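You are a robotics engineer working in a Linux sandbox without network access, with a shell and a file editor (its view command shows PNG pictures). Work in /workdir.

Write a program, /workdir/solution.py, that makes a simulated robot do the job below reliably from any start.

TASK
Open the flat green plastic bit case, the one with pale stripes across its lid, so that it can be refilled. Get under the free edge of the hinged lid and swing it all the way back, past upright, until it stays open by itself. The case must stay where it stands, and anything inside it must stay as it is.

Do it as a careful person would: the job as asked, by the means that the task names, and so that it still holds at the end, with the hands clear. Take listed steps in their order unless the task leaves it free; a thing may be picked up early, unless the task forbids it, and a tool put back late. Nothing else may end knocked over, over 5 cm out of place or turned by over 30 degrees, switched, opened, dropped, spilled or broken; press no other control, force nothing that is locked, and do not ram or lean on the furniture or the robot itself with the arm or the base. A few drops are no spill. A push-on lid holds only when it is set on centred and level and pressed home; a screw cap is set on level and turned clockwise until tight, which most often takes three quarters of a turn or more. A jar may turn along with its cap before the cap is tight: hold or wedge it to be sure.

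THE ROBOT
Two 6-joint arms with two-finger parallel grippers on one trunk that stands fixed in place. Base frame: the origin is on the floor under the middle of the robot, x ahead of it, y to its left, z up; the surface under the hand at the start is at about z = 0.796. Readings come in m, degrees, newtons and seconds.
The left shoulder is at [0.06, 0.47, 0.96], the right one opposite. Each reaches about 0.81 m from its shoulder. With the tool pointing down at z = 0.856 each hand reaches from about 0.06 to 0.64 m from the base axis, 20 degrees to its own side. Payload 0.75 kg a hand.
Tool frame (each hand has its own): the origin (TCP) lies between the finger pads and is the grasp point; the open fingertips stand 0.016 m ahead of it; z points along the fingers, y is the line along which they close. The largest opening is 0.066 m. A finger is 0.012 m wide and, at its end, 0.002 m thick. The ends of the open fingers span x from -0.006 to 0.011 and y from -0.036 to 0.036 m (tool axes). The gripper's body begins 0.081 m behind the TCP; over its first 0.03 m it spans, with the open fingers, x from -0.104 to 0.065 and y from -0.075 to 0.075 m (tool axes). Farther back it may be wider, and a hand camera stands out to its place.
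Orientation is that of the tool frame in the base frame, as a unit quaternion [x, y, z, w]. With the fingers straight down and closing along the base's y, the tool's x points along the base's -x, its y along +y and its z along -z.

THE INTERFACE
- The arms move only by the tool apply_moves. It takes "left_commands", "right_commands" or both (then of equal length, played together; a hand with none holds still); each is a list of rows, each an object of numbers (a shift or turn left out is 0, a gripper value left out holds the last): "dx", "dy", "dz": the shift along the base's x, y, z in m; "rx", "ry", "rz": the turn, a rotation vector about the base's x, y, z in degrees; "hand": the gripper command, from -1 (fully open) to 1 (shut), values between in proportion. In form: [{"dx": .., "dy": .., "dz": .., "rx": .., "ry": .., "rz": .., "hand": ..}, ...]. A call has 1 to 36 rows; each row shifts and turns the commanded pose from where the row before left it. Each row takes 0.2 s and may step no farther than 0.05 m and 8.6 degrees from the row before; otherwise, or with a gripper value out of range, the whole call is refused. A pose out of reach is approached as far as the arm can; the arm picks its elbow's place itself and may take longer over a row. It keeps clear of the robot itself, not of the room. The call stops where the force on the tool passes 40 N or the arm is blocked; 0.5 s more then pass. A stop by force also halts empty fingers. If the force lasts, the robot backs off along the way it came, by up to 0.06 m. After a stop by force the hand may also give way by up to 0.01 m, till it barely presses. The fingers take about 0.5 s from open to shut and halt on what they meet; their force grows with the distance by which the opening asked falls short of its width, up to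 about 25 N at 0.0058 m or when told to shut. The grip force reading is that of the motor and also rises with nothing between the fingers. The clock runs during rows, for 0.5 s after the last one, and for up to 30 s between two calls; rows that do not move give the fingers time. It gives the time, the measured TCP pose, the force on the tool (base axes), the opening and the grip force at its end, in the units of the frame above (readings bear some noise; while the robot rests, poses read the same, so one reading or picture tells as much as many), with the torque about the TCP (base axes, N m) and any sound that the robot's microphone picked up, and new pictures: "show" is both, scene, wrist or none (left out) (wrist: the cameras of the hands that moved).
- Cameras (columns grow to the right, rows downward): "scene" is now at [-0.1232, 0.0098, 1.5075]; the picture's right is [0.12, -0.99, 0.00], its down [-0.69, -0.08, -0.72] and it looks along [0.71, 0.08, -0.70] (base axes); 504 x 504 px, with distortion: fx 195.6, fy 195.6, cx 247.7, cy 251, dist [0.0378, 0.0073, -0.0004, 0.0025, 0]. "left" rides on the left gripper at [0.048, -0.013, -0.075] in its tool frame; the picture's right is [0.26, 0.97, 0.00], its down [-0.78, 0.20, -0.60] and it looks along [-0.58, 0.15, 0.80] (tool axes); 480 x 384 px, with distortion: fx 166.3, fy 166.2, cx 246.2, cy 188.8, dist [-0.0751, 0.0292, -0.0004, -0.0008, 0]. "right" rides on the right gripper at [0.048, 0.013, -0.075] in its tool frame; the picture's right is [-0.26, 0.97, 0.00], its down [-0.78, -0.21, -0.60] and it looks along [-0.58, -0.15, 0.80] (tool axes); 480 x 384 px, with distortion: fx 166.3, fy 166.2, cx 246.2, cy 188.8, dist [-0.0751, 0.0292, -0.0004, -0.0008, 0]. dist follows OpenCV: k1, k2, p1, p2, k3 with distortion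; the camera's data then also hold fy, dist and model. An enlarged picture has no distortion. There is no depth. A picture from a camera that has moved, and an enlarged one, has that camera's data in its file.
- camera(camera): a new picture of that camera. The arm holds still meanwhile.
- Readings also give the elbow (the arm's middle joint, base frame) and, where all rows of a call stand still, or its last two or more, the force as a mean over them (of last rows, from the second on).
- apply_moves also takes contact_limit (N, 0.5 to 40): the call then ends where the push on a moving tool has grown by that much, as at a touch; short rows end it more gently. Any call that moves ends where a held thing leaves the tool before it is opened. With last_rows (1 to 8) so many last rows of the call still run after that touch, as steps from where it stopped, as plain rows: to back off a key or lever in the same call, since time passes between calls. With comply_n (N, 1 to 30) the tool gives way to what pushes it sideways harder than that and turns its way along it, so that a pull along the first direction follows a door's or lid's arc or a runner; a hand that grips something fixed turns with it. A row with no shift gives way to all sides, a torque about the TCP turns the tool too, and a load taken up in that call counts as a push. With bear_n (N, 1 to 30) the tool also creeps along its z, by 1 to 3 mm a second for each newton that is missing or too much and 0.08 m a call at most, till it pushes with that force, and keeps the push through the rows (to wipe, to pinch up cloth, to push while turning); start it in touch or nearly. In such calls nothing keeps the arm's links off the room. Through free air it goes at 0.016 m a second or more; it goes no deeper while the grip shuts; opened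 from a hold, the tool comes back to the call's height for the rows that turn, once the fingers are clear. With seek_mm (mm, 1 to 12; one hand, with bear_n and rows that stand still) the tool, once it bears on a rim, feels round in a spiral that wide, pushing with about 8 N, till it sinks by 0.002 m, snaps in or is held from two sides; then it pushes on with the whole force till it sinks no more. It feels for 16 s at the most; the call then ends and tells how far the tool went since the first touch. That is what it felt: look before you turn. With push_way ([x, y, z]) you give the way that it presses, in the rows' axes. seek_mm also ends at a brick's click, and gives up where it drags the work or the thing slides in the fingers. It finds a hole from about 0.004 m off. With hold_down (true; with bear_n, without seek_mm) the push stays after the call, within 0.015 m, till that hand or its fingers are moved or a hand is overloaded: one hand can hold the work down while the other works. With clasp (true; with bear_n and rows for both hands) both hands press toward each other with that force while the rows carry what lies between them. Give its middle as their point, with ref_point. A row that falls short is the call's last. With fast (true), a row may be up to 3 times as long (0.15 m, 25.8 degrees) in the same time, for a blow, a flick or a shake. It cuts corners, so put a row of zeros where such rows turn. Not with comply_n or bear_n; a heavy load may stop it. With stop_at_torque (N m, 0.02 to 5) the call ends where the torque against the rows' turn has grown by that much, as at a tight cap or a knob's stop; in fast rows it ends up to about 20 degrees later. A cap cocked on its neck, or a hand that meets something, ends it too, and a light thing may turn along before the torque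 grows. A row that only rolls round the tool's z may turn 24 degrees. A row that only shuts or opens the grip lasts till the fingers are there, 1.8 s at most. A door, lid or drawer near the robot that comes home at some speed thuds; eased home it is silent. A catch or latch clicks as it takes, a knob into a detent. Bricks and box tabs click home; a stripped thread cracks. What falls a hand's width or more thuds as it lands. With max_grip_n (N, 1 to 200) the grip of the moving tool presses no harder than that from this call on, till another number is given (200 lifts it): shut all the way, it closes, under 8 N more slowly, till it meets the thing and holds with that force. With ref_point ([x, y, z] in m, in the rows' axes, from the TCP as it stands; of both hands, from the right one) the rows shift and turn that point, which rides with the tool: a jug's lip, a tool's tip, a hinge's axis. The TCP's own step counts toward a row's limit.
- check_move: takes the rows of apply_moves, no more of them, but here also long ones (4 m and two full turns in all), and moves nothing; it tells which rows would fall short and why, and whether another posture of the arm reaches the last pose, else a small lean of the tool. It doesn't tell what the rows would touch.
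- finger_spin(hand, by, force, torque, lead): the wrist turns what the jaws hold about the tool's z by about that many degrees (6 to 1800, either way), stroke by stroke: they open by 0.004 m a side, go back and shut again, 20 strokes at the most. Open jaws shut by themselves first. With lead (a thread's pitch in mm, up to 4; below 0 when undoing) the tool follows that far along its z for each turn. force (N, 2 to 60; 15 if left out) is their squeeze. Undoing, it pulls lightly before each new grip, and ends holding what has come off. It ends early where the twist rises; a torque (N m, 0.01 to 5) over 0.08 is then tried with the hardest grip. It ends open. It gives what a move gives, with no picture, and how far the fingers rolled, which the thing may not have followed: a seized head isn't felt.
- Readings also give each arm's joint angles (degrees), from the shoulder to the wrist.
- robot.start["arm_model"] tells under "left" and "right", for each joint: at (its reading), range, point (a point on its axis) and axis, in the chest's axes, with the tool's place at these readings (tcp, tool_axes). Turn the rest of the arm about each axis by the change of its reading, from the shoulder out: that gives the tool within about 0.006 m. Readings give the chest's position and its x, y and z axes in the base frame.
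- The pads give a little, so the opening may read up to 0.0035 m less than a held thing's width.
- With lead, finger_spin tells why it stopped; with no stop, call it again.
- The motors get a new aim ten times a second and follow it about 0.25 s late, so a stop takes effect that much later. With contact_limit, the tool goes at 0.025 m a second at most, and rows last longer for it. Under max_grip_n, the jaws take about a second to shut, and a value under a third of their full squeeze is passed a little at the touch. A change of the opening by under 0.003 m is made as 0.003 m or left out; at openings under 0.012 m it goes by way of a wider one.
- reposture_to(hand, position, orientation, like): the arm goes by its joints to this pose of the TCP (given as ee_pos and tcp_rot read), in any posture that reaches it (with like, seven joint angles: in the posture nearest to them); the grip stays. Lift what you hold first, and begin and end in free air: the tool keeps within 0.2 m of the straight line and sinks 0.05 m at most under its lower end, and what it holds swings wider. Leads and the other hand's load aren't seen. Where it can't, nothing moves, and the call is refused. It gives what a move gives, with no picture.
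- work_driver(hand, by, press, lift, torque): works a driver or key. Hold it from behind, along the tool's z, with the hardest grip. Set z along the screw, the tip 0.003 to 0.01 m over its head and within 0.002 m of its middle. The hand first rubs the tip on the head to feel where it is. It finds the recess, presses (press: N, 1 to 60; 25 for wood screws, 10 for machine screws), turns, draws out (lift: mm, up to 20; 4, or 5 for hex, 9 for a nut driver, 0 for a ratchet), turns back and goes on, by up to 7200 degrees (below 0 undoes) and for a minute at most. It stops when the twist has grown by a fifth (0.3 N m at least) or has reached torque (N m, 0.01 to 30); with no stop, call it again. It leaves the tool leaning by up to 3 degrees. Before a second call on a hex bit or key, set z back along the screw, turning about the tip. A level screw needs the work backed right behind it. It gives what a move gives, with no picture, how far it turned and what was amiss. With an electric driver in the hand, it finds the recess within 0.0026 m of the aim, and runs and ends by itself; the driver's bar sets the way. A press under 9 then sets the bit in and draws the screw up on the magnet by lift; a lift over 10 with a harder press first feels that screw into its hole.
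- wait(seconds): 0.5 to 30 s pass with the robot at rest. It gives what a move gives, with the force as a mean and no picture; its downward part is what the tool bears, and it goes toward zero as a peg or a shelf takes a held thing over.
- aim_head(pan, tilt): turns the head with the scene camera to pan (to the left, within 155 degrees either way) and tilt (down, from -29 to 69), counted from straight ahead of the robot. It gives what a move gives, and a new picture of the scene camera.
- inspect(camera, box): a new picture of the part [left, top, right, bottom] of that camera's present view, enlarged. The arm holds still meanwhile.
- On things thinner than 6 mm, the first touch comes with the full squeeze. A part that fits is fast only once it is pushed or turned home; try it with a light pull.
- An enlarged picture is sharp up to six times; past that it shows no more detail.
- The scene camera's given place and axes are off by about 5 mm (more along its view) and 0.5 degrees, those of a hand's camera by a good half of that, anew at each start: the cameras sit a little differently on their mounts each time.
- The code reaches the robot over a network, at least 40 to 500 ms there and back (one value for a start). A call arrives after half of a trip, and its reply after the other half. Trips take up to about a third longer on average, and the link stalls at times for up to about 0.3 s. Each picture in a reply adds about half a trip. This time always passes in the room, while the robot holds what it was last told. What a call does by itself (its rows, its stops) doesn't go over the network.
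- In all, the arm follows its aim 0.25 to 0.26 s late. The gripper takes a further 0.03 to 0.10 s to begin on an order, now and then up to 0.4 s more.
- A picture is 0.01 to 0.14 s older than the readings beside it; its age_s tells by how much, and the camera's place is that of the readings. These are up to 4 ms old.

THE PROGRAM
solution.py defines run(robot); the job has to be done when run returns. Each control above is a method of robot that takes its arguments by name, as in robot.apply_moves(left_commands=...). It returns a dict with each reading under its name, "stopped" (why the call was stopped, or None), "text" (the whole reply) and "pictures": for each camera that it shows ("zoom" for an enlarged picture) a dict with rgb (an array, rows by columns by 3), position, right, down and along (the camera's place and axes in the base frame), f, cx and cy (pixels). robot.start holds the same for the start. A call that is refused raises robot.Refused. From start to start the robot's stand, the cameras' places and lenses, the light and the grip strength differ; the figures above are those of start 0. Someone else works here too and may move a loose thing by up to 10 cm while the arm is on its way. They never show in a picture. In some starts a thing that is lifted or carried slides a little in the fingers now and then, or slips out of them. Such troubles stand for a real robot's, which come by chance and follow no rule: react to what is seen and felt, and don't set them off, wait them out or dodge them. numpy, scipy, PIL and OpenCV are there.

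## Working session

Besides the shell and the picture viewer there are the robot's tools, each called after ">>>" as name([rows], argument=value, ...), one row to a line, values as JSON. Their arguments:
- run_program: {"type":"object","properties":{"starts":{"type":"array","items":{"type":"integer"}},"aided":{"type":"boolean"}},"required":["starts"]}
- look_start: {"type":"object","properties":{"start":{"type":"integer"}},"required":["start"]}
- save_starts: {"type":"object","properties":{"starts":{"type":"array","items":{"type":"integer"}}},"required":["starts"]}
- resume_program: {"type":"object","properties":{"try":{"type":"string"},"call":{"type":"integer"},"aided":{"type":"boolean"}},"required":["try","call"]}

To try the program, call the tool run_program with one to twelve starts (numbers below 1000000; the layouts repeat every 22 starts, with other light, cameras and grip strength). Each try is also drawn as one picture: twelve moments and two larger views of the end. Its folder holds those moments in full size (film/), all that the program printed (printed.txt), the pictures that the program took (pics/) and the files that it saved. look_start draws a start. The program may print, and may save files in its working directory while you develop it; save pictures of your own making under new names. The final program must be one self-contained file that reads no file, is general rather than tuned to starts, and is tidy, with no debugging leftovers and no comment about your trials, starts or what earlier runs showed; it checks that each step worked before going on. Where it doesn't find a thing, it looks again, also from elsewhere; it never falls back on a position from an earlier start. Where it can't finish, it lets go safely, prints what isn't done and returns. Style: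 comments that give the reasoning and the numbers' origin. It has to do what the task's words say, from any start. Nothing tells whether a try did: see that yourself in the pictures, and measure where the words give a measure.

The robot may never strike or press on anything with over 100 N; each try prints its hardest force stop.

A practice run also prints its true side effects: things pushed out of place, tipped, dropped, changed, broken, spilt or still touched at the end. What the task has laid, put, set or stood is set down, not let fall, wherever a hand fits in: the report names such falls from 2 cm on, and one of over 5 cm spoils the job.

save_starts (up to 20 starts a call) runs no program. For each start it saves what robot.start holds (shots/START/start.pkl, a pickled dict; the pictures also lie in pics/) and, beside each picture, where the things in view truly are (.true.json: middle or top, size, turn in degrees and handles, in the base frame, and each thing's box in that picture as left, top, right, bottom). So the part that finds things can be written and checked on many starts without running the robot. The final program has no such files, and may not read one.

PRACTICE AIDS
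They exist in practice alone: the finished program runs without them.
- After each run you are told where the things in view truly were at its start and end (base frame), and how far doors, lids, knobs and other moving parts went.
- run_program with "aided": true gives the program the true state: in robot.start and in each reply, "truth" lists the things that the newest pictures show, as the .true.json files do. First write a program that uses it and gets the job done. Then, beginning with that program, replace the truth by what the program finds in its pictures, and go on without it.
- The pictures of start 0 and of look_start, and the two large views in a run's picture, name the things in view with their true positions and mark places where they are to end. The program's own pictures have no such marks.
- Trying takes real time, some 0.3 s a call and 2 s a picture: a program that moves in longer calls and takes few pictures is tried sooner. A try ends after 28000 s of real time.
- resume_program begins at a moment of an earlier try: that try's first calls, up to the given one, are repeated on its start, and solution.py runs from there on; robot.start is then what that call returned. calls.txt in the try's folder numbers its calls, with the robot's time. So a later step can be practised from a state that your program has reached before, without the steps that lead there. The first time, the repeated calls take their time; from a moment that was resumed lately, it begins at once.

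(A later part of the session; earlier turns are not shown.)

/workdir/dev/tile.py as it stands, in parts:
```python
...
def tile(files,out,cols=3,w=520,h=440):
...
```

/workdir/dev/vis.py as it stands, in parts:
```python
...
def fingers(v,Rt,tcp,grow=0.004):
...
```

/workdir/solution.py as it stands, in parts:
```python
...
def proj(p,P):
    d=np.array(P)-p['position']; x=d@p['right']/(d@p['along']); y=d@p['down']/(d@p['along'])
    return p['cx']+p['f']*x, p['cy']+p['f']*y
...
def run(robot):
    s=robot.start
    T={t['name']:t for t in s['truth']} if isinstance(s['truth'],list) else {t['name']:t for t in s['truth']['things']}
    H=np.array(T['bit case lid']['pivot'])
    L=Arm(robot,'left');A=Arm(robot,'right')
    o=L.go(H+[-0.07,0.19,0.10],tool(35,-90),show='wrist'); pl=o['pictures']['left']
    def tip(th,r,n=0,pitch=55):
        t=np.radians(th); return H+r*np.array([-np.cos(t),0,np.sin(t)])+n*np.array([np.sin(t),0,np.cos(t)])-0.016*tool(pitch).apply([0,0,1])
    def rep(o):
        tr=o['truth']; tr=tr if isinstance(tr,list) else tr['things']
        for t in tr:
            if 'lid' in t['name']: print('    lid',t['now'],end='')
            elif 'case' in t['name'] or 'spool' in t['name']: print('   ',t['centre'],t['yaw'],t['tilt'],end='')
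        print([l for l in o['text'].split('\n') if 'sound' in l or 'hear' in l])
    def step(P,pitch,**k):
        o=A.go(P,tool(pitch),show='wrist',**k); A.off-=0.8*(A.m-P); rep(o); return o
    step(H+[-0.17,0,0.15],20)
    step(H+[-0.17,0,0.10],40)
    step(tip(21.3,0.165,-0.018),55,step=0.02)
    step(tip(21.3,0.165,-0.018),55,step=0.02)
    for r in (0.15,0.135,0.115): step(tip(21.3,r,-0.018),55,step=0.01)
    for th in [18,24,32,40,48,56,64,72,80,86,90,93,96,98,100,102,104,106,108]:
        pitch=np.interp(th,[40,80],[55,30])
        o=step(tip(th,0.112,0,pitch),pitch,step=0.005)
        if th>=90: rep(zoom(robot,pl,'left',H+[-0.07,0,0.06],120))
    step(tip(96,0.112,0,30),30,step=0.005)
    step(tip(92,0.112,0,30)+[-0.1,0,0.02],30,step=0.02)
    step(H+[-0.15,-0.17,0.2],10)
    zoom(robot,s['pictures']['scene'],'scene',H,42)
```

```bash
cd /workdir; cat > core.py <<'E'
"""Open the green bit case.

The case is loose and light, its hinge holds the lid wherever it is left, and the arms' force
readings are far too coarse to feel either. So all is done by sight, by fitting a model of the
case to pictures. One hand puts its open fingers under the lid's free edge and carries the lid
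round the hinge, steered by its own camera. The other hand holds still at the side, and its camera
measures the lid's angle, so that the swing ends at the stop and doesn't shove the case.

Lengths are in m and angles in degrees, unless a comment says otherwise.
"""
from typing import NamedTuple

import cv2
import numpy as np
from scipy.spatial.transform import Rotation

# ------------------------------------------------------------------------------------- the case
# Its frame: the origin is the middle of the hinge, x runs from the free edge to the hinge, z is
# up. The blocks (on the lid?, green?, low corner, high corner) are in mm with the lid shut, as
# measured from close pictures of the 130 x 105 mm case. The lid's window is clear and left out.
BLOCKS = [
    (False, True, (-129.5, -52.5, -16.5), (-1.3, -50.5, -0.9)),   # the tray's four walls
    (False, True, (-129.5, 50.5, -16.5), (-1.3, 52.5, -0.9)),
    (False, True, (-129.5, -52.5, -16.5), (-127.5, 52.5, -0.9)),
    (False, True, (-3.3, -52.5, -16.5), (-1.3, 52.5, -0.9)),
    (False, False, (-127.5, -50.5, -16.5), (-3.3, 50.5, -12.5)),  # its dark floor
    (True, True, (-130.0, -52.3, 0.9), (-1.5, -47.4, 9.1)),       # the lid's four bars
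    (True, True, (-130.0, 47.4, 0.9), (-1.5, 52.3, 9.1)),
    (True, True, (-129.4, -47.4, 0.9), (-120.4, 47.4, 9.1)),
    (True, True, (-5.7, -47.4, 0.9), (-1.5, 47.4, 9.1)),
    (True, True, (-133.3, -25.0, -2.1), (-129.0, 25.0, 5.0)),     # the tab on the free edge
    (True, True, (-72.9, -19.1, 9.1), (-58.0, 21.8, 9.6)),        # the label on the window
    (True, False, (-102.0, -52.3, 9.1), (-76.5, 52.3, 9.6)),      # the pale stripes
    (True, False, (-44.0, -52.3, 9.1), (-15.0, 52.3, 9.6)),
    (True, False, (-9.0, -52.3, 9.1), (0.0, 52.3, 9.6)),
]
TRAY_MIDDLE = np.array([-0.065, 0.0, 0.0])
CASE_MIDDLE = np.array([-0.055, 0.0, 0.05])  # of the room that tray and lid take during the swing
CASE_RADIUS = 0.13                           # about that point
HINGE_Z = 0.796 + 0.018                      # the counter's given height and the tray's depth
LID_STOP = 100.0                             # the hinge goes no farther

# ------------------------------------------------------------------------------------ the robot
SIDE = {"left": 1, "right": -1}
TIP = np.array([0.0, 0.0, 0.016])            # the fingertips, in the tool frame (given)
# Points round one open finger, in the tool frame: their outline covers it in the hand's picture.
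FINGER = np.array([(0.008, 0.032, 0.017), (-0.007, 0.032, 0.017), (0.008, 0.037, 0.017),
                   (0.021, 0.033, -0.035), (0.016, 0.056, -0.025), (-0.024, 0.032, -0.040),
                   (-0.020, 0.070, -0.045), (0.014, 0.090, -0.050), (-0.045, 0.035, -0.085)])

# ------------------------------------------------------------------------------------- the plan
# The fingers' lean from straight down. Flatter, the hand's body (0.065 m under the tool's axis)
# would near the counter; steeper, the fingers would wedge the case away instead of lifting the lid.
PITCH = 55.0
# The fingertips' distance from the hinge. They are then 0.02 m in from the free edge, and at
# 0.033 m to either side of the middle they stay clear of what props the lid there.
RADIUS = 0.110
# The tips go in this far below the lid: 0.019 m, about the middle of the gap over the tray's rim.
UNDER = 10.0
SWING_STEP = 7.0      # 0.013 m between two looks, less than the tips' hold under the edge
OPEN_ENOUGH = 99.4    # the stop, less twice the side view's error of 0.3 degrees


class Trouble(Exception):
    """A step didn't work; the hands back off and the job may be begun anew."""


def turn(axis, degrees):
    return Rotation.from_euler(axis, degrees, degrees=True).as_matrix()


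def tool_axes(pitch, heading=0.0):
    """The tool, leaning by pitch from straight down toward heading, its fingers side by side."""
    return turn("z", heading) @ turn("y", 180 - pitch)


def on_arc(angle):
    """The point of the fingertips' arc at that angle over the tray, in the case's frame."""
    return turn("y", angle) @ [-RADIUS, 0.0, 0.0]


class Case(NamedTuple):
    """The case's pose in the base frame, as one camera has it, and the lid's angle."""
    axes: np.ndarray
    hinge: np.ndarray
    lid: float

    def to_base(self, points):
        return np.asarray(points) @ self.axes.T + self.hinge

    def to_own(self, points):
        return (np.asarray(points) - self.hinge) @ self.axes

    def place(self, points, on_lid):
        """Model points in the base frame, those of the lid swung up."""
        return self.to_base(np.where(on_lid[:, None], points @ turn("y", self.lid).T, points))

    def nudged(self, by):
        """Shifted by by[:3] mm, turned about the tray's middle by by[3:6], the lid by by[6]."""
        axes = Rotation.from_rotvec(by[3:6], degrees=True).as_matrix() @ self.axes
        hinge = self.hinge + (self.axes - axes) @ TRAY_MIDDLE + by[:3] / 1000
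        return Case(axes, hinge, self.lid + by[6])

    def with_lids(self, angles):
        return [self._replace(lid=float(angle)) for angle in angles]


# --------------------------------------------------------------------------------------- seeing
def edge_samples():
    """Points 3 mm apart on the green blocks' edges, the edges' ways, and which are on the lid."""
    points, ways, on_lids = [], [], []
    for on_lid, green, low, high in BLOCKS:
        spare = 2 if on_lid else 9  # mm left out at each end: the tray's corners are round
        for a in range(3):
            count = int((high[a] - low[a] - 2 * spare) / 3)
            if not green or count < 2:
                continue
            b, c = (a + 1) % 3, (a + 2) % 3
            for at in [(u, v) for u in (low[b], high[b]) for v in (low[c], high[c])]:
                line = np.empty((count, 3))
                line[:, a] = np.linspace(low[a] + spare, high[a] - spare, count)
                line[:, [b, c]] = at
                points.append(line / 1000)
                ways.append(np.tile(np.eye(3)[a], (count, 1)))
                on_lids.append(np.full(count, on_lid))
    return np.vstack(points), np.vstack(ways), np.concatenate(on_lids)


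EDGE_POINTS, EDGE_WAYS, EDGE_ON_LID = edge_samples()


def cast(case, eye, rays):
    """For each ray from eye: whether it meets a green block first, and how far it gets."""
    green_first, depth = np.zeros(len(rays), bool), np.full(len(rays), np.inf)
    frames = {False: case.axes, True: case.axes @ turn("y", case.lid)}
    local = {key: ((eye - case.hinge) @ axes * 1000, 1e-3 / (rays @ axes + 1e-12).T)
             for key, axes in frames.items()}
    for on_lid, green, low, high in BLOCKS:
        origin, inverse = local[on_lid]
        to_low, to_high = (low - origin)[:, None] * inverse, (high - origin)[:, None] * inverse
        enter, leave = np.minimum(to_low, to_high).max(0), np.maximum(to_low, to_high).min(0)
        hit = (enter < leave) & (enter > 0) & (enter < depth)
        green_first[hit], depth[hit] = green, enter[hit]
    return green_first, depth


class View:
    """A picture with its camera. Given the tool's pose, a hand's own fingers are masked out."""

    def __init__(self, picture, tool=None):
        self.eye = np.asarray(picture["position"], float)
        self.axes = np.array([picture["right"], picture["down"], picture["along"]], float).T
        self.f = picture["f"]
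        self.lens = np.array([[self.f, 0, picture["cx"]],
                              [0, picture.get("fy", self.f), picture["cy"]], [0, 0, 1.0]])
        self.dist = np.asarray(picture.get("dist", np.zeros(5)), float)
        rgb = cv2.GaussianBlur(picture["rgb"].astype(np.float32), (0, 0), 0.7)
        self.height, self.width = rgb.shape[:2]
        # The green excess mixes evenly across a blurred edge, so it tells where the edge is. Its
        # share of the brightness is the same in light and shade, so it tells what is green: about
        # 0.5 on the plastic and under 0.1 on tiles, stripes and fingers. The 15 tames dark grain.
        self.excess = rgb[..., 1] - np.maximum(rgb[..., 0], rgb[..., 2])
        self.share = self.excess / (rgb[..., 1] + 15)
        self.green = self.share > 0.22
        hidden = np.zeros(self.green.shape, np.uint8)
        if tool is not None:
            tcp, axes = tool
            for side in (1, -1):
                pixels = self.project(FINGER * [1, side, 1] @ axes.T + tcp)
                hull = cv2.convexHull(pixels.round().astype(np.int32))
                cv2.fillConvexPoly(hidden, hull, 1)
                # A margin of 0.04 rad on the outside, for the play in the camera's mount.
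                cv2.polylines(hidden, [hull], True, 1, int(0.08 * self.f))
        self.hidden = hidden > 0

    def project(self, points):
        seen = (np.atleast_2d(points) - self.eye) @ self.axes
        x, y = (seen[:, :2] / np.maximum(seen[:, 2:], 0.01)).T
        k1, k2, p1, p2, k3 = self.dist
        r2 = x * x + y * y
        gain = 1 + r2 * (k1 + r2 * (k2 + r2 * k3))
        bent = np.c_[x * gain + 2 * p1 * x * y + p2 * (r2 + 2 * x * x),
                     y * gain + 2 * p2 * x * y + p1 * (r2 + 2 * y * y)]
        return bent * self.lens.diagonal()[:2] + self.lens[:2, 2]

    def rays(self, pixels):
        flat = cv2.undistortPoints(np.asarray(pixels, float).reshape(-1, 1, 2), self.lens, self.dist)
        rays = np.c_[flat[:, 0], np.ones(len(flat))] @ self.axes.T
        return rays / np.linalg.norm(rays, axis=1, keepdims=True)

    def box_round(self, point, radius):
        """The box, of the picture's own shape, that holds a ball round the point."""
        size = np.array([self.width, self.height])
        part = 2 * radius * self.f / ((point - self.eye) @ self.axes[:, 2]) / size.min()
        half = size * np.clip(part, 1 / 6, 1) / 2  # enlarging is sharp up to six times
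        middle = np.clip(self.project(point)[0], half, size - half)
        return [int(value) for value in (*(middle - half), *(middle + half))]


def by_overlap(view, guesses, slack):
    """The guesses, each swung about the eye by up to slack so that its green lies best on the
    picture's green, the best first."""
    cell = 3  # pixels; the lid's bars are no thinner than this in any view that is used
    grid = np.stack(np.meshgrid(np.arange(1, view.width, cell), np.arange(1, view.height, cell)), -1)
    rays = view.rays(grid)
    votes = np.where(view.hidden, 0, np.where(view.green, 1, -1)).astype(np.float32)
    pad = int(view.f * np.radians(slack) / cell)
    votes = np.pad(votes[1::cell, 1::cell], pad)
    scored = []
    for case in guesses:
        drawn = cast(case, view.eye, rays)[0].reshape(grid.shape[:2])
        if drawn.any():
            soft = cv2.GaussianBlur(drawn.astype(np.float32), (0, 0), 0.7)
            _, score, _, at = cv2.minMaxLoc(cv2.matchTemplate(votes, soft, cv2.TM_CCORR))
            middle = grid[drawn].mean(0)
            old, new = view.rays([middle, middle + (np.array(at) - pad) * cell])
            swing = Rotation.from_rotvec(np.cross(old, new)).as_matrix()
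            hinge = view.eye + swing @ (case.hinge - view.eye)
            scored.append((score, Case(swing @ case.axes, hinge, case.lid)))
    return [case for _, case in sorted(scored, key=lambda pair: -pair[0])]


def outline(view, case):
    """The edge samples that should show as a border of green: their numbers, their pixels and
    the ways out of the green."""
    points = case.place(EDGE_POINTS, EDGE_ON_LID)
    pixels = view.project(points)
    inside = ((pixels > 4) & (pixels < [view.width - 5, view.height - 5])).all(1)
    which = np.flatnonzero(inside & ((points - view.eye) @ view.axes[:, 2] > 0.02))
    which = which[~view.hidden[pixels[which, 1].astype(int), pixels[which, 0].astype(int)]]
    pixels = pixels[which]
    if not len(which):
        return which, pixels, pixels
    ahead = case.place(EDGE_POINTS[which] + 0.001 * EDGE_WAYS[which], EDGE_ON_LID[which])
    across = (view.project(ahead) - pixels) @ [[0, 1], [-1, 0]]
    across /= np.linalg.norm(across, axis=1, keepdims=True) + 1e-9
    (green_a, depth_a), (green_b, depth_b), (wide_a, _), (wide_b, _) = (
        cast(case, view.eye, view.rays(pixels + step * across)) for step in (0.15, -0.15, 2, -2))
    # Green on one side alone, for 2 pixels at least; the sample's own block, with none before it.
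    distance = np.linalg.norm(points[which] - view.eye, axis=1)
    keep = ((green_a != green_b) & (wide_a == green_a) & (wide_b == green_b)
            & (np.where(green_a, depth_a, depth_b) < distance + 0.004)
            & (np.minimum(depth_a, depth_b) > distance - 0.004))
    across[green_a] *= -1
    return which[keep], pixels[keep], across[keep]


def borders(view, pixels, across, reach):
    """Whether the green ends within reach pixels of each pixel, and how far across it does."""
    steps = np.arange(-reach - 2, reach + 2.1, 0.5)
    line = (pixels[:, None] + steps[:, None] * across[:, None]).astype(np.float32)
    excess, share = (cv2.remap(image, line, None, cv2.INTER_LINEAR, borderMode=cv2.BORDER_REPLICATE)
                     for image in (view.excess, view.share))
    steps, drop = steps[4:-4], excess[:, 3:-5] - excess[:, 5:-3]
    # Green 2 pixels before and clearly less so 2 pixels after, at a peak over the grain's 2 levels.
    ends = (share[:, :-8] > 0.2) & (share[:, 8:] < 0.6 * share[:, :-8]) & (drop > 2)
    ends[:, [0, -1]] = False
    ends[:, 1:-1] &= (drop[:, 1:-1] >= drop[:, :-2]) & (drop[:, 1:-1] > drop[:, 2:])
    merit = ends * np.sqrt(np.abs(drop)) * np.exp(-(steps / reach) ** 2)
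    best = np.clip(merit.argmax(1), 1, len(steps) - 2)
    before, peak, after = (drop[np.arange(len(drop)), best + i] for i in (-1, 0, 1))
    vertex = np.clip((before - after) / (before - 2 * peak + after - 1e-6), -1, 1) / 4
    return ends.any(1), steps[best] + vertex


def refine(view, case, spread):
    """Draw the model's outline onto the picture's borders by robust least squares. spread is how
    far the guess may be off, as in Case.nudged. Gives the case and the share of outline matched."""
    stiffness, moved = np.asarray(spread, float) ** -2, np.zeros(7)
    for reach in (16, 16, 12, 12, 8, 8, 5, 5, 3, 3):
        which, pixels, across = outline(view, case)
        if len(which) < 50:  # under 0.15 m of outline doesn't pin the case down
            return case, 0.0
        found, offset = borders(view, pixels, across, reach)
        shifts = [view.project(case.nudged(by).place(EDGE_POINTS[which], EDGE_ON_LID[which])) - pixels
                  for by in 0.1 * np.eye(7)]
        slope = np.stack([(shift * across).sum(1) / 0.1 for shift in shifts], 1)
        by = np.zeros(7)
        for scale in reach / 5 * np.array([3, 2, 1, 1, 1]):
            weight = found / (1 + ((offset - slope @ by) / scale) ** 2) / (3 * scale) ** 2
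            by = np.linalg.solve(slope.T @ (weight[:, None] * slope) + np.diag(stiffness),
                                 slope.T @ (weight * offset) - stiffness * moved)
        case, moved = case.nudged(by), moved + by
    return case, np.mean(found & (np.abs(offset - slope @ by) < 1.5))


def fit(view, guesses, slack, lid_spread=5.0, needs=0.5):
    """The case in the view, starting from the likeliest guesses, or None if it isn't there. A
    camera's given pose may be off by about 15 mm and 5 degrees (the wrist's error, given)."""
    spread = [15, 15, 15, 5, 5, 5, lid_spread]
    fits = [refine(view, case, spread) for case in by_overlap(view, guesses, slack)[:3]]
    case, matched = max(fits, key=lambda pair: pair[1], default=(None, 0.0))
    # The case stands level, so a lean of twice the wrist's error marks a false fit.
    return case if matched >= needs and case.axes[2, 2] > np.cos(np.radians(12)) else None


def green_spots(view):
    """The places on the counter, within the arms' reach, where there is as much green as the case
    would show: the four largest."""
    joined = cv2.dilate(view.green.astype(np.uint8), np.ones((5, 5), np.uint8))  # across stripes
    count, labels = cv2.connectedComponents(joined)
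    spots = []
    for label in range(1, count):
        pixels = np.argwhere((labels == label) & view.green)[:, ::-1]
        ray = view.rays(pixels.mean(0))[0]
        distance = (HINGE_Z + 0.02 - view.eye[2]) / min(ray[2], -1e-3)
        place, area = view.eye + distance * ray, len(pixels) * (distance / view.f) ** 2
        if area > 0.0008 and 0.1 < place[0] < 0.8 and abs(place[1]) < 0.6:  # it shows about 0.005 m2
            spots.append((area, place))
    return [place for _, place in sorted(spots, key=lambda pair: -pair[0])[:4]]


# --------------------------------------------------------------------------------------- acting
class Hand:
    """One arm and its camera, with the case as that camera has it.

    Hand and camera share the wrist's error of up to 0.02 m. A goal that is taken from this
    camera's fit is therefore right for this hand's readings, though both are off in the room.
    """

    def __init__(self, robot, name):
        self.robot, self.name, self.side = robot, name, SIDE[name]
        self.case = self.view = None
        self.read(robot.start)

    def read(self, reply):
        self.tcp = np.array(reply[f"{self.name}_ee_pos"])
        self.axes = Rotation.from_quat(reply[f"{self.name}_tcp_rot"]).as_matrix()
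        if self.name in reply.get("pictures", {}):
            self.view = View(reply["pictures"][self.name], (self.tcp, self.axes))

    @property
    def tip(self):
        return self.tcp + self.axes @ TIP

    def move(self, tip, axes=None, stride=0.03, look=True):
        """Take the fingertips straight to tip, open, by stride a row. The rows cover what the
        readings still lack, so one move after another takes up the joints' slack."""
        axes = self.axes if axes is None else axes
        shift = tip - axes @ TIP - self.tcp
        spin = Rotation.from_matrix(axes @ self.axes.T).as_rotvec(degrees=True)
        count = int(min(35, 1 + max(np.linalg.norm(shift) / stride, np.linalg.norm(spin) / 7)))
        row = dict(zip(("dx", "dy", "dz", "rx", "ry", "rz"), (np.r_[shift, spin] / count).tolist()))
        rows = [{**row, "hand": -1}] * count + [{"hand": -1}]  # the still row lets the arm catch up
        reply = self.robot.apply_moves(**{f"{self.name}_commands": rows},
                                       show="wrist" if look else "none")
        self.read(reply)
        if reply["stopped"]:
            raise Trouble(f"the {self.name} hand was stopped: {reply['stopped']}")

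    def park(self):
        """High up and to its own side, where it hides nothing from the head's camera."""
        self.move(np.array([0.28, 0.28 * self.side, 1.05]), tool_axes(0), look=False)

    def find(self, view, lids, slack, **options):
        """Fit the case near where this camera had it, trying these angles of the lid."""
        case = fit(view, self.case.with_lids(lids), slack, **options)
        if case is None:
            raise Trouble(f"the {self.name} camera doesn't see the case where it was")
        self.case = case

    def tips_at(self):
        """The fingertips' angle over the tray, and their distance from the arc."""
        tip = self.case.to_own(self.tip)
        angle = np.degrees(np.arctan2(tip[2], -tip[0]))
        return angle, np.linalg.norm(tip - on_arc(angle))


class Job:
    def __init__(self, robot):
        self.robot = robot
        self.hands = [Hand(robot, name) for name in SIDE]
        self.lifter = self.watcher = None
        self.at_lid = False  # whether the fingers may be under the lid

    def spot_case(self, picture):
        """The case in a picture of the head's camera, at any heading and lid angle, or None."""
        view = View(picture)
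        for place in green_spots(view):
            reply = self.robot.inspect(camera="scene", box=view.box_round(place, 0.15))
            guesses = []
            for heading in range(-180, 180, 15):
                axes = turn("z", heading)
                hinge = np.r_[place[:2], HINGE_Z] - axes @ TRAY_MIDDLE
                guesses += Case(axes, hinge, 0.0).with_lids([0, 20, 40, 60, 80, 100])
            case = fit(View(reply["pictures"]["zoom"]), guesses, 5, lid_spread=10, needs=0.6)
            if case is not None:
                return case
        return None

    def find_case(self):
        """Look for the case; failing that, with the hands out of the way and the head turned."""
        case = self.spot_case(self.robot.camera(camera="scene")["pictures"]["scene"])
        if case is not None:
            return case
        for hand in self.hands:
            hand.park()
        for pan in (0, 30, -30):
            case = self.spot_case(self.robot.aim_head(pan=pan, tilt=50)["pictures"]["scene"])
            if case is not None:
                return case
        raise Trouble("the case is nowhere to be seen")

    def post_watcher(self, case):
        """Set the watching hand beside the case, so that it looks nearly along the hinge. From
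        0.17 m aside it is clear of the other hand's body (0.075 m) and sees the case over its
        fingers."""
        hand = self.watcher
        hand.case = case
        hand.move(case.to_base([-0.05, 0.17 * hand.side, 0.19]),
                  case.axes @ tool_axes(45, -90 * hand.side))
        hand.find(hand.view, [case.lid], 12)

    def watch_lid(self, rise=0.0):
        """The lid's angle, from an enlarged side view. It may have risen by about rise, or fallen."""
        hand = self.watcher
        box = hand.view.box_round(hand.case.to_base(CASE_MIDDLE), CASE_RADIUS)
        view = View(self.robot.inspect(camera=hand.name, box=box)["pictures"]["zoom"],
                    (hand.tcp, hand.axes))
        hand.find(view, np.arange(12, min(hand.case.lid + rise + 9, LID_STOP + 4), 3), 2)
        return hand.case.lid

    def bring_tips(self, goal, lid, within, stride, square=False):
        """Bring the lifting fingertips to goal (in the case's frame), looking after each move;
        with square, the hand is also squared up to the case as its camera sees it."""
        hand = self.lifter
        for _ in range(5):
            axes = hand.case.axes @ tool_axes(PITCH) if square else None
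            hand.move(hand.case.to_base(goal), axes, stride)
            hand.find(hand.view, [lid], 8, lid_spread=1)
            if np.linalg.norm(hand.case.to_own(hand.tip) - goal) < within:
                return
            square = False
        raise Trouble("the fingers don't get to their place at the lid's edge")

    def get_under_lid(self, case):
        hand = self.lifter
        lid = self.watch_lid()
        if lid < 15:  # the gap must take the fingers' 0.012 m with as much again to spare
            raise Trouble("the lid lies too low to get the fingers under it")
        goal = on_arc(lid - UNDER)
        back = turn("y", 20) @ [-1.0, 0.0, 0.0]  # the way in slopes as the propped lid does
        # First look from 0.06 m higher and 0.02 m farther off: clear even with the readings' error.
        hand.case = case
        hand.move(case.to_base(goal + 0.08 * back + [0, 0, 0.06]), case.axes @ tool_axes(PITCH - 10))
        hand.find(hand.view, [lid], 12, lid_spread=1)
        self.bring_tips(goal + 0.06 * back, lid, 0.006, 0.015, square=True)
        self.bring_tips(goal + 0.03 * back, lid, 0.004, 0.008)
        self.at_lid = True
        self.bring_tips(goal, lid, 0.004, 0.006)

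    def swing_lid(self):
        """Carry the lid round the hinge, a step and a look at a time, up to its stop."""
        hand = self.lifter
        lid = self.watch_lid()
        stood = self.watcher.case
        for _ in range(40):
            angle, _ = hand.tips_at()
            # Each step takes at most 0.8 of what is left, so that the lid is eased onto its stop.
            step = min(SWING_STEP, 0.8 * (LID_STOP + 0.3 - lid))
            # In the last degrees the tips aren't steered back onto the arc: sliding them along the
            # lid would swing it by an unknown amount.
            start = hand.tip if step < SWING_STEP else hand.case.to_base(on_arc(angle))
            shift = hand.case.axes @ (on_arc(angle + step) - on_arc(angle))
            hand.move(start + shift, stride=0.005)
            lid = self.watch_lid(step)
            pushed = stood.to_own(self.watcher.case.hinge)[0]
            if lid >= OPEN_ENOUGH:
                return
            if abs(pushed) > 0.005:
                raise Trouble("the case slides instead of the lid")
            hand.find(hand.view, [lid], 6, lid_spread=0.5)
            angle, astray = hand.tips_at()
            if angle > lid + 15 or astray > 0.018:
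                raise Trouble("the fingers aren't under the lid")
        raise Trouble("the lid doesn't get to its stop")

    def let_go(self):
        """Draw the fingers back, away from the lid's inside. As the joints reverse, the hand sags
        by up to 0.025 m, so the way rises by as much."""
        if self.at_lid:
            hand = self.lifter
            self.at_lid = False
            hand.move(hand.tip + hand.case.axes @ [-0.09, 0.0, 0.05], stride=0.025, look=False)

    def attempt(self):
        case = self.find_case()
        # The arm on the case's side lifts: the other one would be at full stretch.
        self.lifter, self.watcher = self.hands[::1 if case.hinge[1] > 0.015 else -1]
        self.post_watcher(case)
        if self.watch_lid() < OPEN_ENOUGH - 1:
            self.get_under_lid(case)
            self.swing_lid()
            self.let_go()
            self.robot.wait(seconds=1.5)
        lid = self.watch_lid()
        if lid < OPEN_ENOUGH - 1:
            raise Trouble(f"the lid stays at {lid:.0f} degrees, short of its stop")
        return lid

    def clear_hands(self):
        for step in [self.let_go] + [hand.park for hand in self.hands]:
            try:
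                step()
            except (Trouble, self.robot.Refused) as trouble:
                print(f"While clearing the hands: {trouble}.")


def run(robot):
    job = Job(robot)
    for _ in range(4):  # someone may move the case meanwhile, so each attempt looks for it anew
        try:
            lid = job.attempt()
        except (Trouble, robot.Refused) as trouble:
            print(f"Backing off: {trouble}.")
            job.clear_hands()
        else:
            job.clear_hands()
            print(f"Done: the lid stands open by itself at {lid:.0f} degrees.")
            return
    print("Not done: the lid of the bit case isn't swung all the way back.")
E
cat > dev/wrap.py <<'E'


# ---------------- development wrapper: logging only
import pickle as _pk, time as _time
_run=run; _fit=fit; _refine=refine; _LOG=[]; _T={}
def refine(view,case,spread):
    c,m=_refine(view,case,spread); _T.setdefault('m',[]).append(round(float(m),2)); return c,m
def fit(view,guesses,slack,**k):
    _T['m']=[]; t=_time.time(); c=_fit(view,guesses,slack,**k)
    s=f"  fit {_T.get('cam')} m={_T['m']} "
    if c is not None: s+=f"H={(c.hinge*1e3).round(1).tolist()} r={Rotation.from_matrix(c.axes).as_rotvec(degrees=True).round(1).tolist()} lid={c.lid:.1f}"
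    else: s+='FAILED'
    print(s,f'{_time.time()-t:.1f}s')
    return c
_find=Hand.find
def _f(self,view,lids,slack,**k):
    _T['cam']=self.name
    _find(self,view,lids,slack,**k)
    if view is self.view:
        t=self.case.to_own(self.tip); print(f'     tip {(t*1e3).round(1).tolist()} r={np.hypot(t[0],t[2])*1e3:.1f} ang={self.tips_at()[0]:.1f}')
    _T['cam']='scene'
Hand.find=_f
class _Proxy:
    def __init__(s,r): s.r=r; s.start=r.start; s.Refused=r.Refused; s.last=None
    def __getattr__(s,n):
        def f(**k):
            o=getattr(s.r,n)(**k)
            _LOG.append((n,k,{a:b for a,b in o.items() if a!='pictures'}))
            if n=='apply_moves':
                h='left' if 'left_commands' in k else 'right'
                d=np.sum([[r.get(a,0) for a in('dx','dy','dz')] for r in k[h+'_commands']],0)
                print(f"move {h} t={o['clock']} by {(d*1e3).round(1).tolist()} at {o[h+'_ee_pos']} |F|={np.linalg.norm(o[h+'_wrist_force']):.0f}",o['stopped'] or '',*[l for l in o['text'].split('\n') if any(w in l for w in('reach','sound','hear','thud','click','short'))])
            tr=o.get('truth')
            if tr:
                tr=tr if isinstance(tr,list) else tr['things']; x=''
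                for t in sorted(tr,key=lambda t:t['name']):
                    if 'case lid' in t['name']: x+=f" lid {t['now']}"
                    elif 'bit case' in t['name'] or 'spool' in t['name']: x+=f" {t['centre']} {t.get('yaw')} {t.get('tilt')}"
                if x!=s.last: print('  TRUE'+x); s.last=x
            return o
        return f
def run(robot):
    _T['cam']='scene'
    try: _run(_Proxy(robot))
    finally: _pk.dump((_LOG,{k:v for k,v in robot.start.items() if k!='pictures'}),open('log.pkl','wb'))
E
cat core.py dev/wrap.py > solution.py; python3 -c "import solution"
```

```text
(no output)
```

>>> run_program(starts=[0], aided=true)

```text
start 0: the program ran to its end; ended at 67 s after 48 calls; force stops 0; side effects: none; picture: runs/007_start0/film.png
truly, at the start (base frame, m): bit case lid middle [0.404, -0.002, 0.845], turned to 21.3 degrees (shut 0.0, open 100.0); solder spool middle [0.392, 0.013, 0.822], turned -90.0 degrees; green bit case middle [0.4, 0.0, 0.805], turned -90.0 degrees; black test probe middle [0.533, -0.199, 0.802], turned 91.0 degrees; red test probe middle [0.569, -0.214, 0.802], turned 87.0 degrees; soldering iron cord middle [0.573, 0.253, 0.805]; blue rag middle [0.629, 0.23, 0.81], its own corners [[0.66, 0.292, 0.797], [0.744, 0.174, 0.817], [0.642, 0.205, 0.834], [0.525, 0.336, 0.8]], 27% lying open
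truly, at the end (base frame, m): bit case lid middle [0.483, -0.002, 0.881], turned to 100.0 degrees (shut 0.0, open 100.0); solder spool middle [0.392, 0.013, 0.822], turned -90.0 degrees; soldering iron cord middle [0.573, 0.253, 0.805]; black test probe middle [0.533, -0.199, 0.802], turned 91.0 degrees; green bit case middle [0.4, 0.0, 0.805], turned -90.0 degrees; red test probe middle [0.569, -0.214, 0.802], turned 87.0 degrees; blue rag middle [0.629, 0.23, 0.81], its own corners [[0.66, 0.292, 0.797], [0.744, 0.174, 0.817], [0.642, 0.205, 0.834], [0.525, 0.336, 0.8]], 27% lying open
truly, parts that move: bit case lid turns from 0 (shut) to 100 (open) degrees: 21.3 at the start, 21.3 to 100 on the way, 100 at the end
.1, 0.7] at [0.4186, 0.0132, 0.9494] |F|=11 
  TRUE lid 76.2 [0.4, 0.0, 0.805] -90.0 0 [0.392, 0.013, 0.822] -90.0 0
  fit left m=[0.79, 0.78, 0.79] H=[467.5, 7.2, 804.8] r=[2.3, 0.7, 2.0] lid=76.1 0.8s
  fit right m=[0.97] H=[463.8, 13.3, 827.7] r=[0.0, -3.8, 1.4] lid=76.1 0.1s
     tip [-24.0, 0.7, 115.1] r=117.6 ang=78.2
move right t=44.4 by [15.2, -0.4, -4.5] at [0.4343, 0.0125, 0.9582] |F|=21 
  TRUE lid 84.0 [0.4, 0.0, 0.805] -90.0 0 [0.392, 0.013, 0.822] -90.0 0
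  fit left m=[0.74, 0.73, 0.74] H=[467.4, 6.8, 804.4] r=[2.2, 0.9, 1.9] lid=83.8 0.9s
  fit right m=[0.9] H=[464.2, 12.7, 826.7] r=[-0.1, -4.0, 1.3] lid=83.8 0.1s
     tip [-7.7, 0.2, 124.0] r=124.2 ang=86.4
move right t=47.2 by [15.3, 0.1, -13.1] at [0.4496, 0.0119, 0.9442] |F|=20 
  TRUE lid 88.3 [0.4, 0.0, 0.805] -90.0 0 [0.392, 0.013, 0.822] -90.0 0
  fit left m=[0.68, 0.68, 0.68] H=[467.5, 6.6, 804.2] r=[2.2, 1.1, 1.8] lid=88.0 0.9s
  fit right m=[0.87] H=[463.2, 12.0, 825.6] r=[-0.3, -3.9, 1.4] lid=88.0 0.1s
     tip [7.5, -0.4, 110.0] r=110.3 ang=93.9
move right t=49.6 by [13.4, 0.8, -1.1] at [0.4629, 0.0141, 0.9434] |F|=22 
  TRUE lid 94.5 [0.4, 0.0, 0.805] -90.0 0 [0.392, 0.013, 0.822] -90.0 0
  TRUE lid 94.6 [0.4, 0.0, 0.805] -90.0 0 [0.392, 0.013, 0.822] -90.0 0
  fit left m=[0.73, 0.73, 0.73] H=[467.5, 6.7, 804.3] r=[2.3, 1.0, 1.8] lid=94.5 1.0s
  fit right m=[0.87] H=[462.9, 11.7, 824.5] r=[-0.3, -4.0, 1.4] lid=94.5 0.1s
     tip [21.4, 1.7, 109.4] r=111.5 ang=101.1
move right t=52.0 by [8.8, 0.2, -1.5] at [0.4713, 0.0141, 0.9418] |F|=23 
  TRUE lid 98.4 [0.4, 0.0, 0.805] -90.0 0 [0.392, 0.013, 0.822] -90.0 0
  fit left m=[0.73, 0.73, 0.73] H=[467.5, 6.9, 804.5] r=[2.2, 0.9, 1.8] lid=98.3 1.0s
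  fit right m=[0.87] H=[463.3, 11.2, 823.6] r=[-0.3, -4.3, 1.6] lid=98.3 0.1s
     tip [29.9, 2.0, 107.9] r=112.0 ang=105.5
move right t=54.1 by [3.0, 0.1, -0.6] at [0.4746, 0.0147, 0.941] |F|=15 
  TRUE lid 99.9 [0.4, 0.0, 0.805] -90.0 0 [0.392, 0.013, 0.822] -90.0 0
  fit left m=[0.72, 0.72, 0.72] H=[467.5, 7.1, 804.6] r=[2.2, 1.0, 1.8] lid=99.7 1.0s
move right t=56.9 by [-93.5, -2.3, 43.1] at [0.3854, 0.0149, 0.9687] |F|=23 
  TRUE lid 100.0 [0.4, 0.0, 0.805] -90.0 0 [0.392, 0.013, 0.822] -90.0 0
  fit left m=[0.78, 0.78, 0.78] H=[467.6, 7.2, 804.9] r=[2.2, 0.9, 1.9] lid=99.8 1.0s
move left t=63.8 by [-132.2, 110.2, 46.4] at [0.2844, 0.2774, 1.0596] |F|=8 
move right t=66.7 by [-105.4, -294.9, 97.3] at [0.281, -0.2777, 1.0825] |F|=15 
Done: the lid stands open by itself at 100 degrees.
```

```bash
cd /workdir; head -75 runs/007_start0/printed.txt | cut -c1-130 | grep -v "fit left"; ls runs/007_start0
```

```text
  TRUE lid 21.3 [0.4, 0.0, 0.805] -90.0 0 [0.392, 0.013, 0.822] -90.0 0
  fit scene m=[0.97, 0.33, 0.97] H=[467.4, -13.5, 818.3] r=[-0.2, -0.8, -0.2] lid=21.2 4.9s
move left t=8.8 by [101.1, 5.0, -51.8] at [0.4122, 0.1698, 1.0196] |F|=15 
     tip [-54.0, 159.1, 201.4] r=208.5 ang=75.0
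move right t=12.2 by [-50.1, 136.6, -110.8] at [0.2705, -0.0161, 0.9369] |F|=17 
  fit right m=[0.97] H=[466.0, 15.6, 839.1] r=[0.5, -3.7, 1.2] lid=20.8 0.1s
     tip [-178.6, -27.1, 98.7] r=204.1 ang=28.9
move right t=14.0 by [15.3, 27.6, -57.7] at [0.2868, 0.0107, 0.8793] |F|=17 
  fit right m=[0.75] H=[457.5, 22.1, 836.0] r=[0.9, -3.5, 2.2] lid=21.2 0.1s
     tip [-154.9, -4.5, 44.7] r=161.3 ang=16.1
move right t=15.1 by [-9.2, 4.2, -2.7] at [0.2784, 0.0156, 0.8776] |F|=18 
  fit right m=[0.78] H=[457.3, 22.8, 836.4] r=[1.0, -3.6, 2.4] lid=21.2 0.1s
     tip [-162.9, 0.6, 43.3] r=168.6 ang=14.9
move right t=16.8 by [27.6, 0.7, -9.2] at [0.3024, 0.0147, 0.8682] |F|=17 
  fit right m=[0.72] H=[457.1, 21.6, 834.9] r=[0.8, -3.8, 2.3] lid=21.3 0.1s
     tip [-139.2, -0.6, 34.4] r=143.4 ang=13.9
move right t=18.9 by [32.1, 2.1, -10.2] at [0.3343, 0.0174, 0.8581] |F|=17 
  fit right m=[0.77] H=[456.7, 20.0, 832.3] r=[0.6, -3.7, 2.2] lid=21.2 0.1s
     tip [-107.4, 2.1, 24.5] r=110.1 ang=12.8
move right t=20.9 by [3.1, -2.1, 13.1] at [0.3372, 0.0159, 0.8577] |F|=5 
  fit right m=[0.78] H=[456.6, 19.8, 832.3] r=[0.6, -3.8, 2.2] lid=21.2 0.1s
     tip [-104.4, 0.6, 24.0] r=107.2 ang=12.9
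move right t=22.9 by [0.2, -0.7, 13.5] at [0.3369, 0.0153, 0.863] |F|=12 
  fit right m=[0.71] H=[457.5, 19.5, 832.5] r=[0.6, -3.8, 2.2] lid=21.3 0.1s
     tip [-105.4, 0.2, 29.2] r=109.4 ang=15.5
move right t=24.9 by [2.9, -0.2, 13.1] at [0.3394, 0.0141, 0.8741] |F|=9 
  TRUE lid 25.6 [0.4, 0.0, 0.805] -90.0 0 [0.392, 0.013, 0.822] -90.0 0
  TRUE lid 25.7 [0.4, 0.0, 0.805] -90.0 0 [0.392, 0.013, 0.822] -90.0 0
  fit right m=[0.63] H=[458.7, 19.5, 832.4] r=[0.6, -4.0, 2.1] lid=25.7 0.1s
     tip [-103.2, -1.0, 40.6] r=110.9 ang=21.5
move right t=26.9 by [5.7, 1.1, 12.3] at [0.3458, 0.0154, 0.8864] |F|=8 
  TRUE lid 31.6 [0.4, 0.0, 0.805] -90.0 0 [0.392, 0.013, 0.822] -90.0 0
  TRUE lid 31.7 [0.4, 0.0, 0.805] -90.0 0 [0.392, 0.013, 0.822] -90.0 0
  fit right m=[0.59] H=[459.6, 18.6, 832.4] r=[0.5, -4.1, 2.0] lid=31.8 0.1s
     tip [-96.8, 0.7, 52.6] r=110.1 ang=28.5
move right t=28.9 by [6.4, -0.6, 11.8] at [0.352, 0.0162, 0.8975] |F|=9 
  TRUE lid 37.1 [0.4, 0.0, 0.805] -90.0 0 [0.392, 0.013, 0.822] -90.0 0
  TRUE lid 37.2 [0.4, 0.0, 0.805] -90.0 0 [0.392, 0.013, 0.822] -90.0 0
  fit right m=[0.63] H=[460.1, 18.0, 832.0] r=[0.4, -3.9, 1.8] lid=37.1 0.1s
     tip [-90.4, 1.6, 63.4] r=110.4 ang=35.0
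move right t=31.0 by [8.0, -1.4, 10.8] at [0.3597, 0.0138, 0.9084] |F|=8 
  TRUE lid 42.9 [0.4, 0.0, 0.805] -90.0 0 [0.392, 0.013, 0.822] -90.0 0
  fit right m=[0.73] H=[461.3, 17.4, 831.1] r=[0.2, -3.8, 1.8] lid=43.2 0.1s
     tip [-83.4, -0.7, 74.6] r=111.8 ang=41.8
move right t=33.0 by [10.3, 1.0, 8.9] at [0.3698, 0.0158, 0.9182] |F|=8 
  TRUE lid 49.1 [0.4, 0.0, 0.805] -90.0 0 [0.392, 0.013, 0.822] -90.0 0
  fit right m=[0.88] H=[462.0, 16.8, 830.7] r=[0.2, -3.8, 1.7] lid=49.4 0.1s
     tip [-73.1, 1.7, 84.1] r=111.5 ang=49.0
move right t=35.2 by [11.2, -1.3, 7.8] at [0.3812, 0.0142, 0.9247] |F|=8 
  TRUE lid 54.8 [0.4, 0.0, 0.805] -90.0 0 [0.392, 0.013, 0.822] -90.0 0
  TRUE lid 54.9 [0.4, 0.0, 0.805] -90.0 0 [0.392, 0.013, 0.822] -90.0 0
  fit right m=[0.96] H=[462.1, 15.6, 830.1] r=[0.1, -4.0, 1.7] lid=55.3 0.1s
     tip [-61.2, 0.5, 90.6] r=109.3 ang=56.0
move right t=37.4 by [10.7, -0.2, 8.1] at [0.392, 0.0141, 0.9322] |F|=8 
  TRUE lid 60.8 [0.4, 0.0, 0.805] -90.0 0 [0.392, 0.013, 0.822] -90.0 0
  fit right m=[0.93] H=[462.8, 15.0, 829.5] r=[0.1, -3.8, 1.6] lid=60.8 0.1s
     tip [-50.9, 0.6, 97.8] r=110.2 ang=62.5
move right t=39.6 by [12.0, -0.3, 6.1] at [0.4048, 0.0143, 0.9422] |F|=7 
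  TRUE lid 69.0 [0.4, 0.0, 0.805] -90.0 0 [0.392, 0.013, 0.822] -90.0 0
  fit right m=[0.92] H=[463.2, 13.9, 828.8] r=[0.0, -3.5, 1.3] lid=68.7 0.1s
     tip [-38.3, 1.4, 107.5] r=114.1 ang=70.4
calls.txt
film
film.png
log.pkl
pics
printed.txt
solution.py
```

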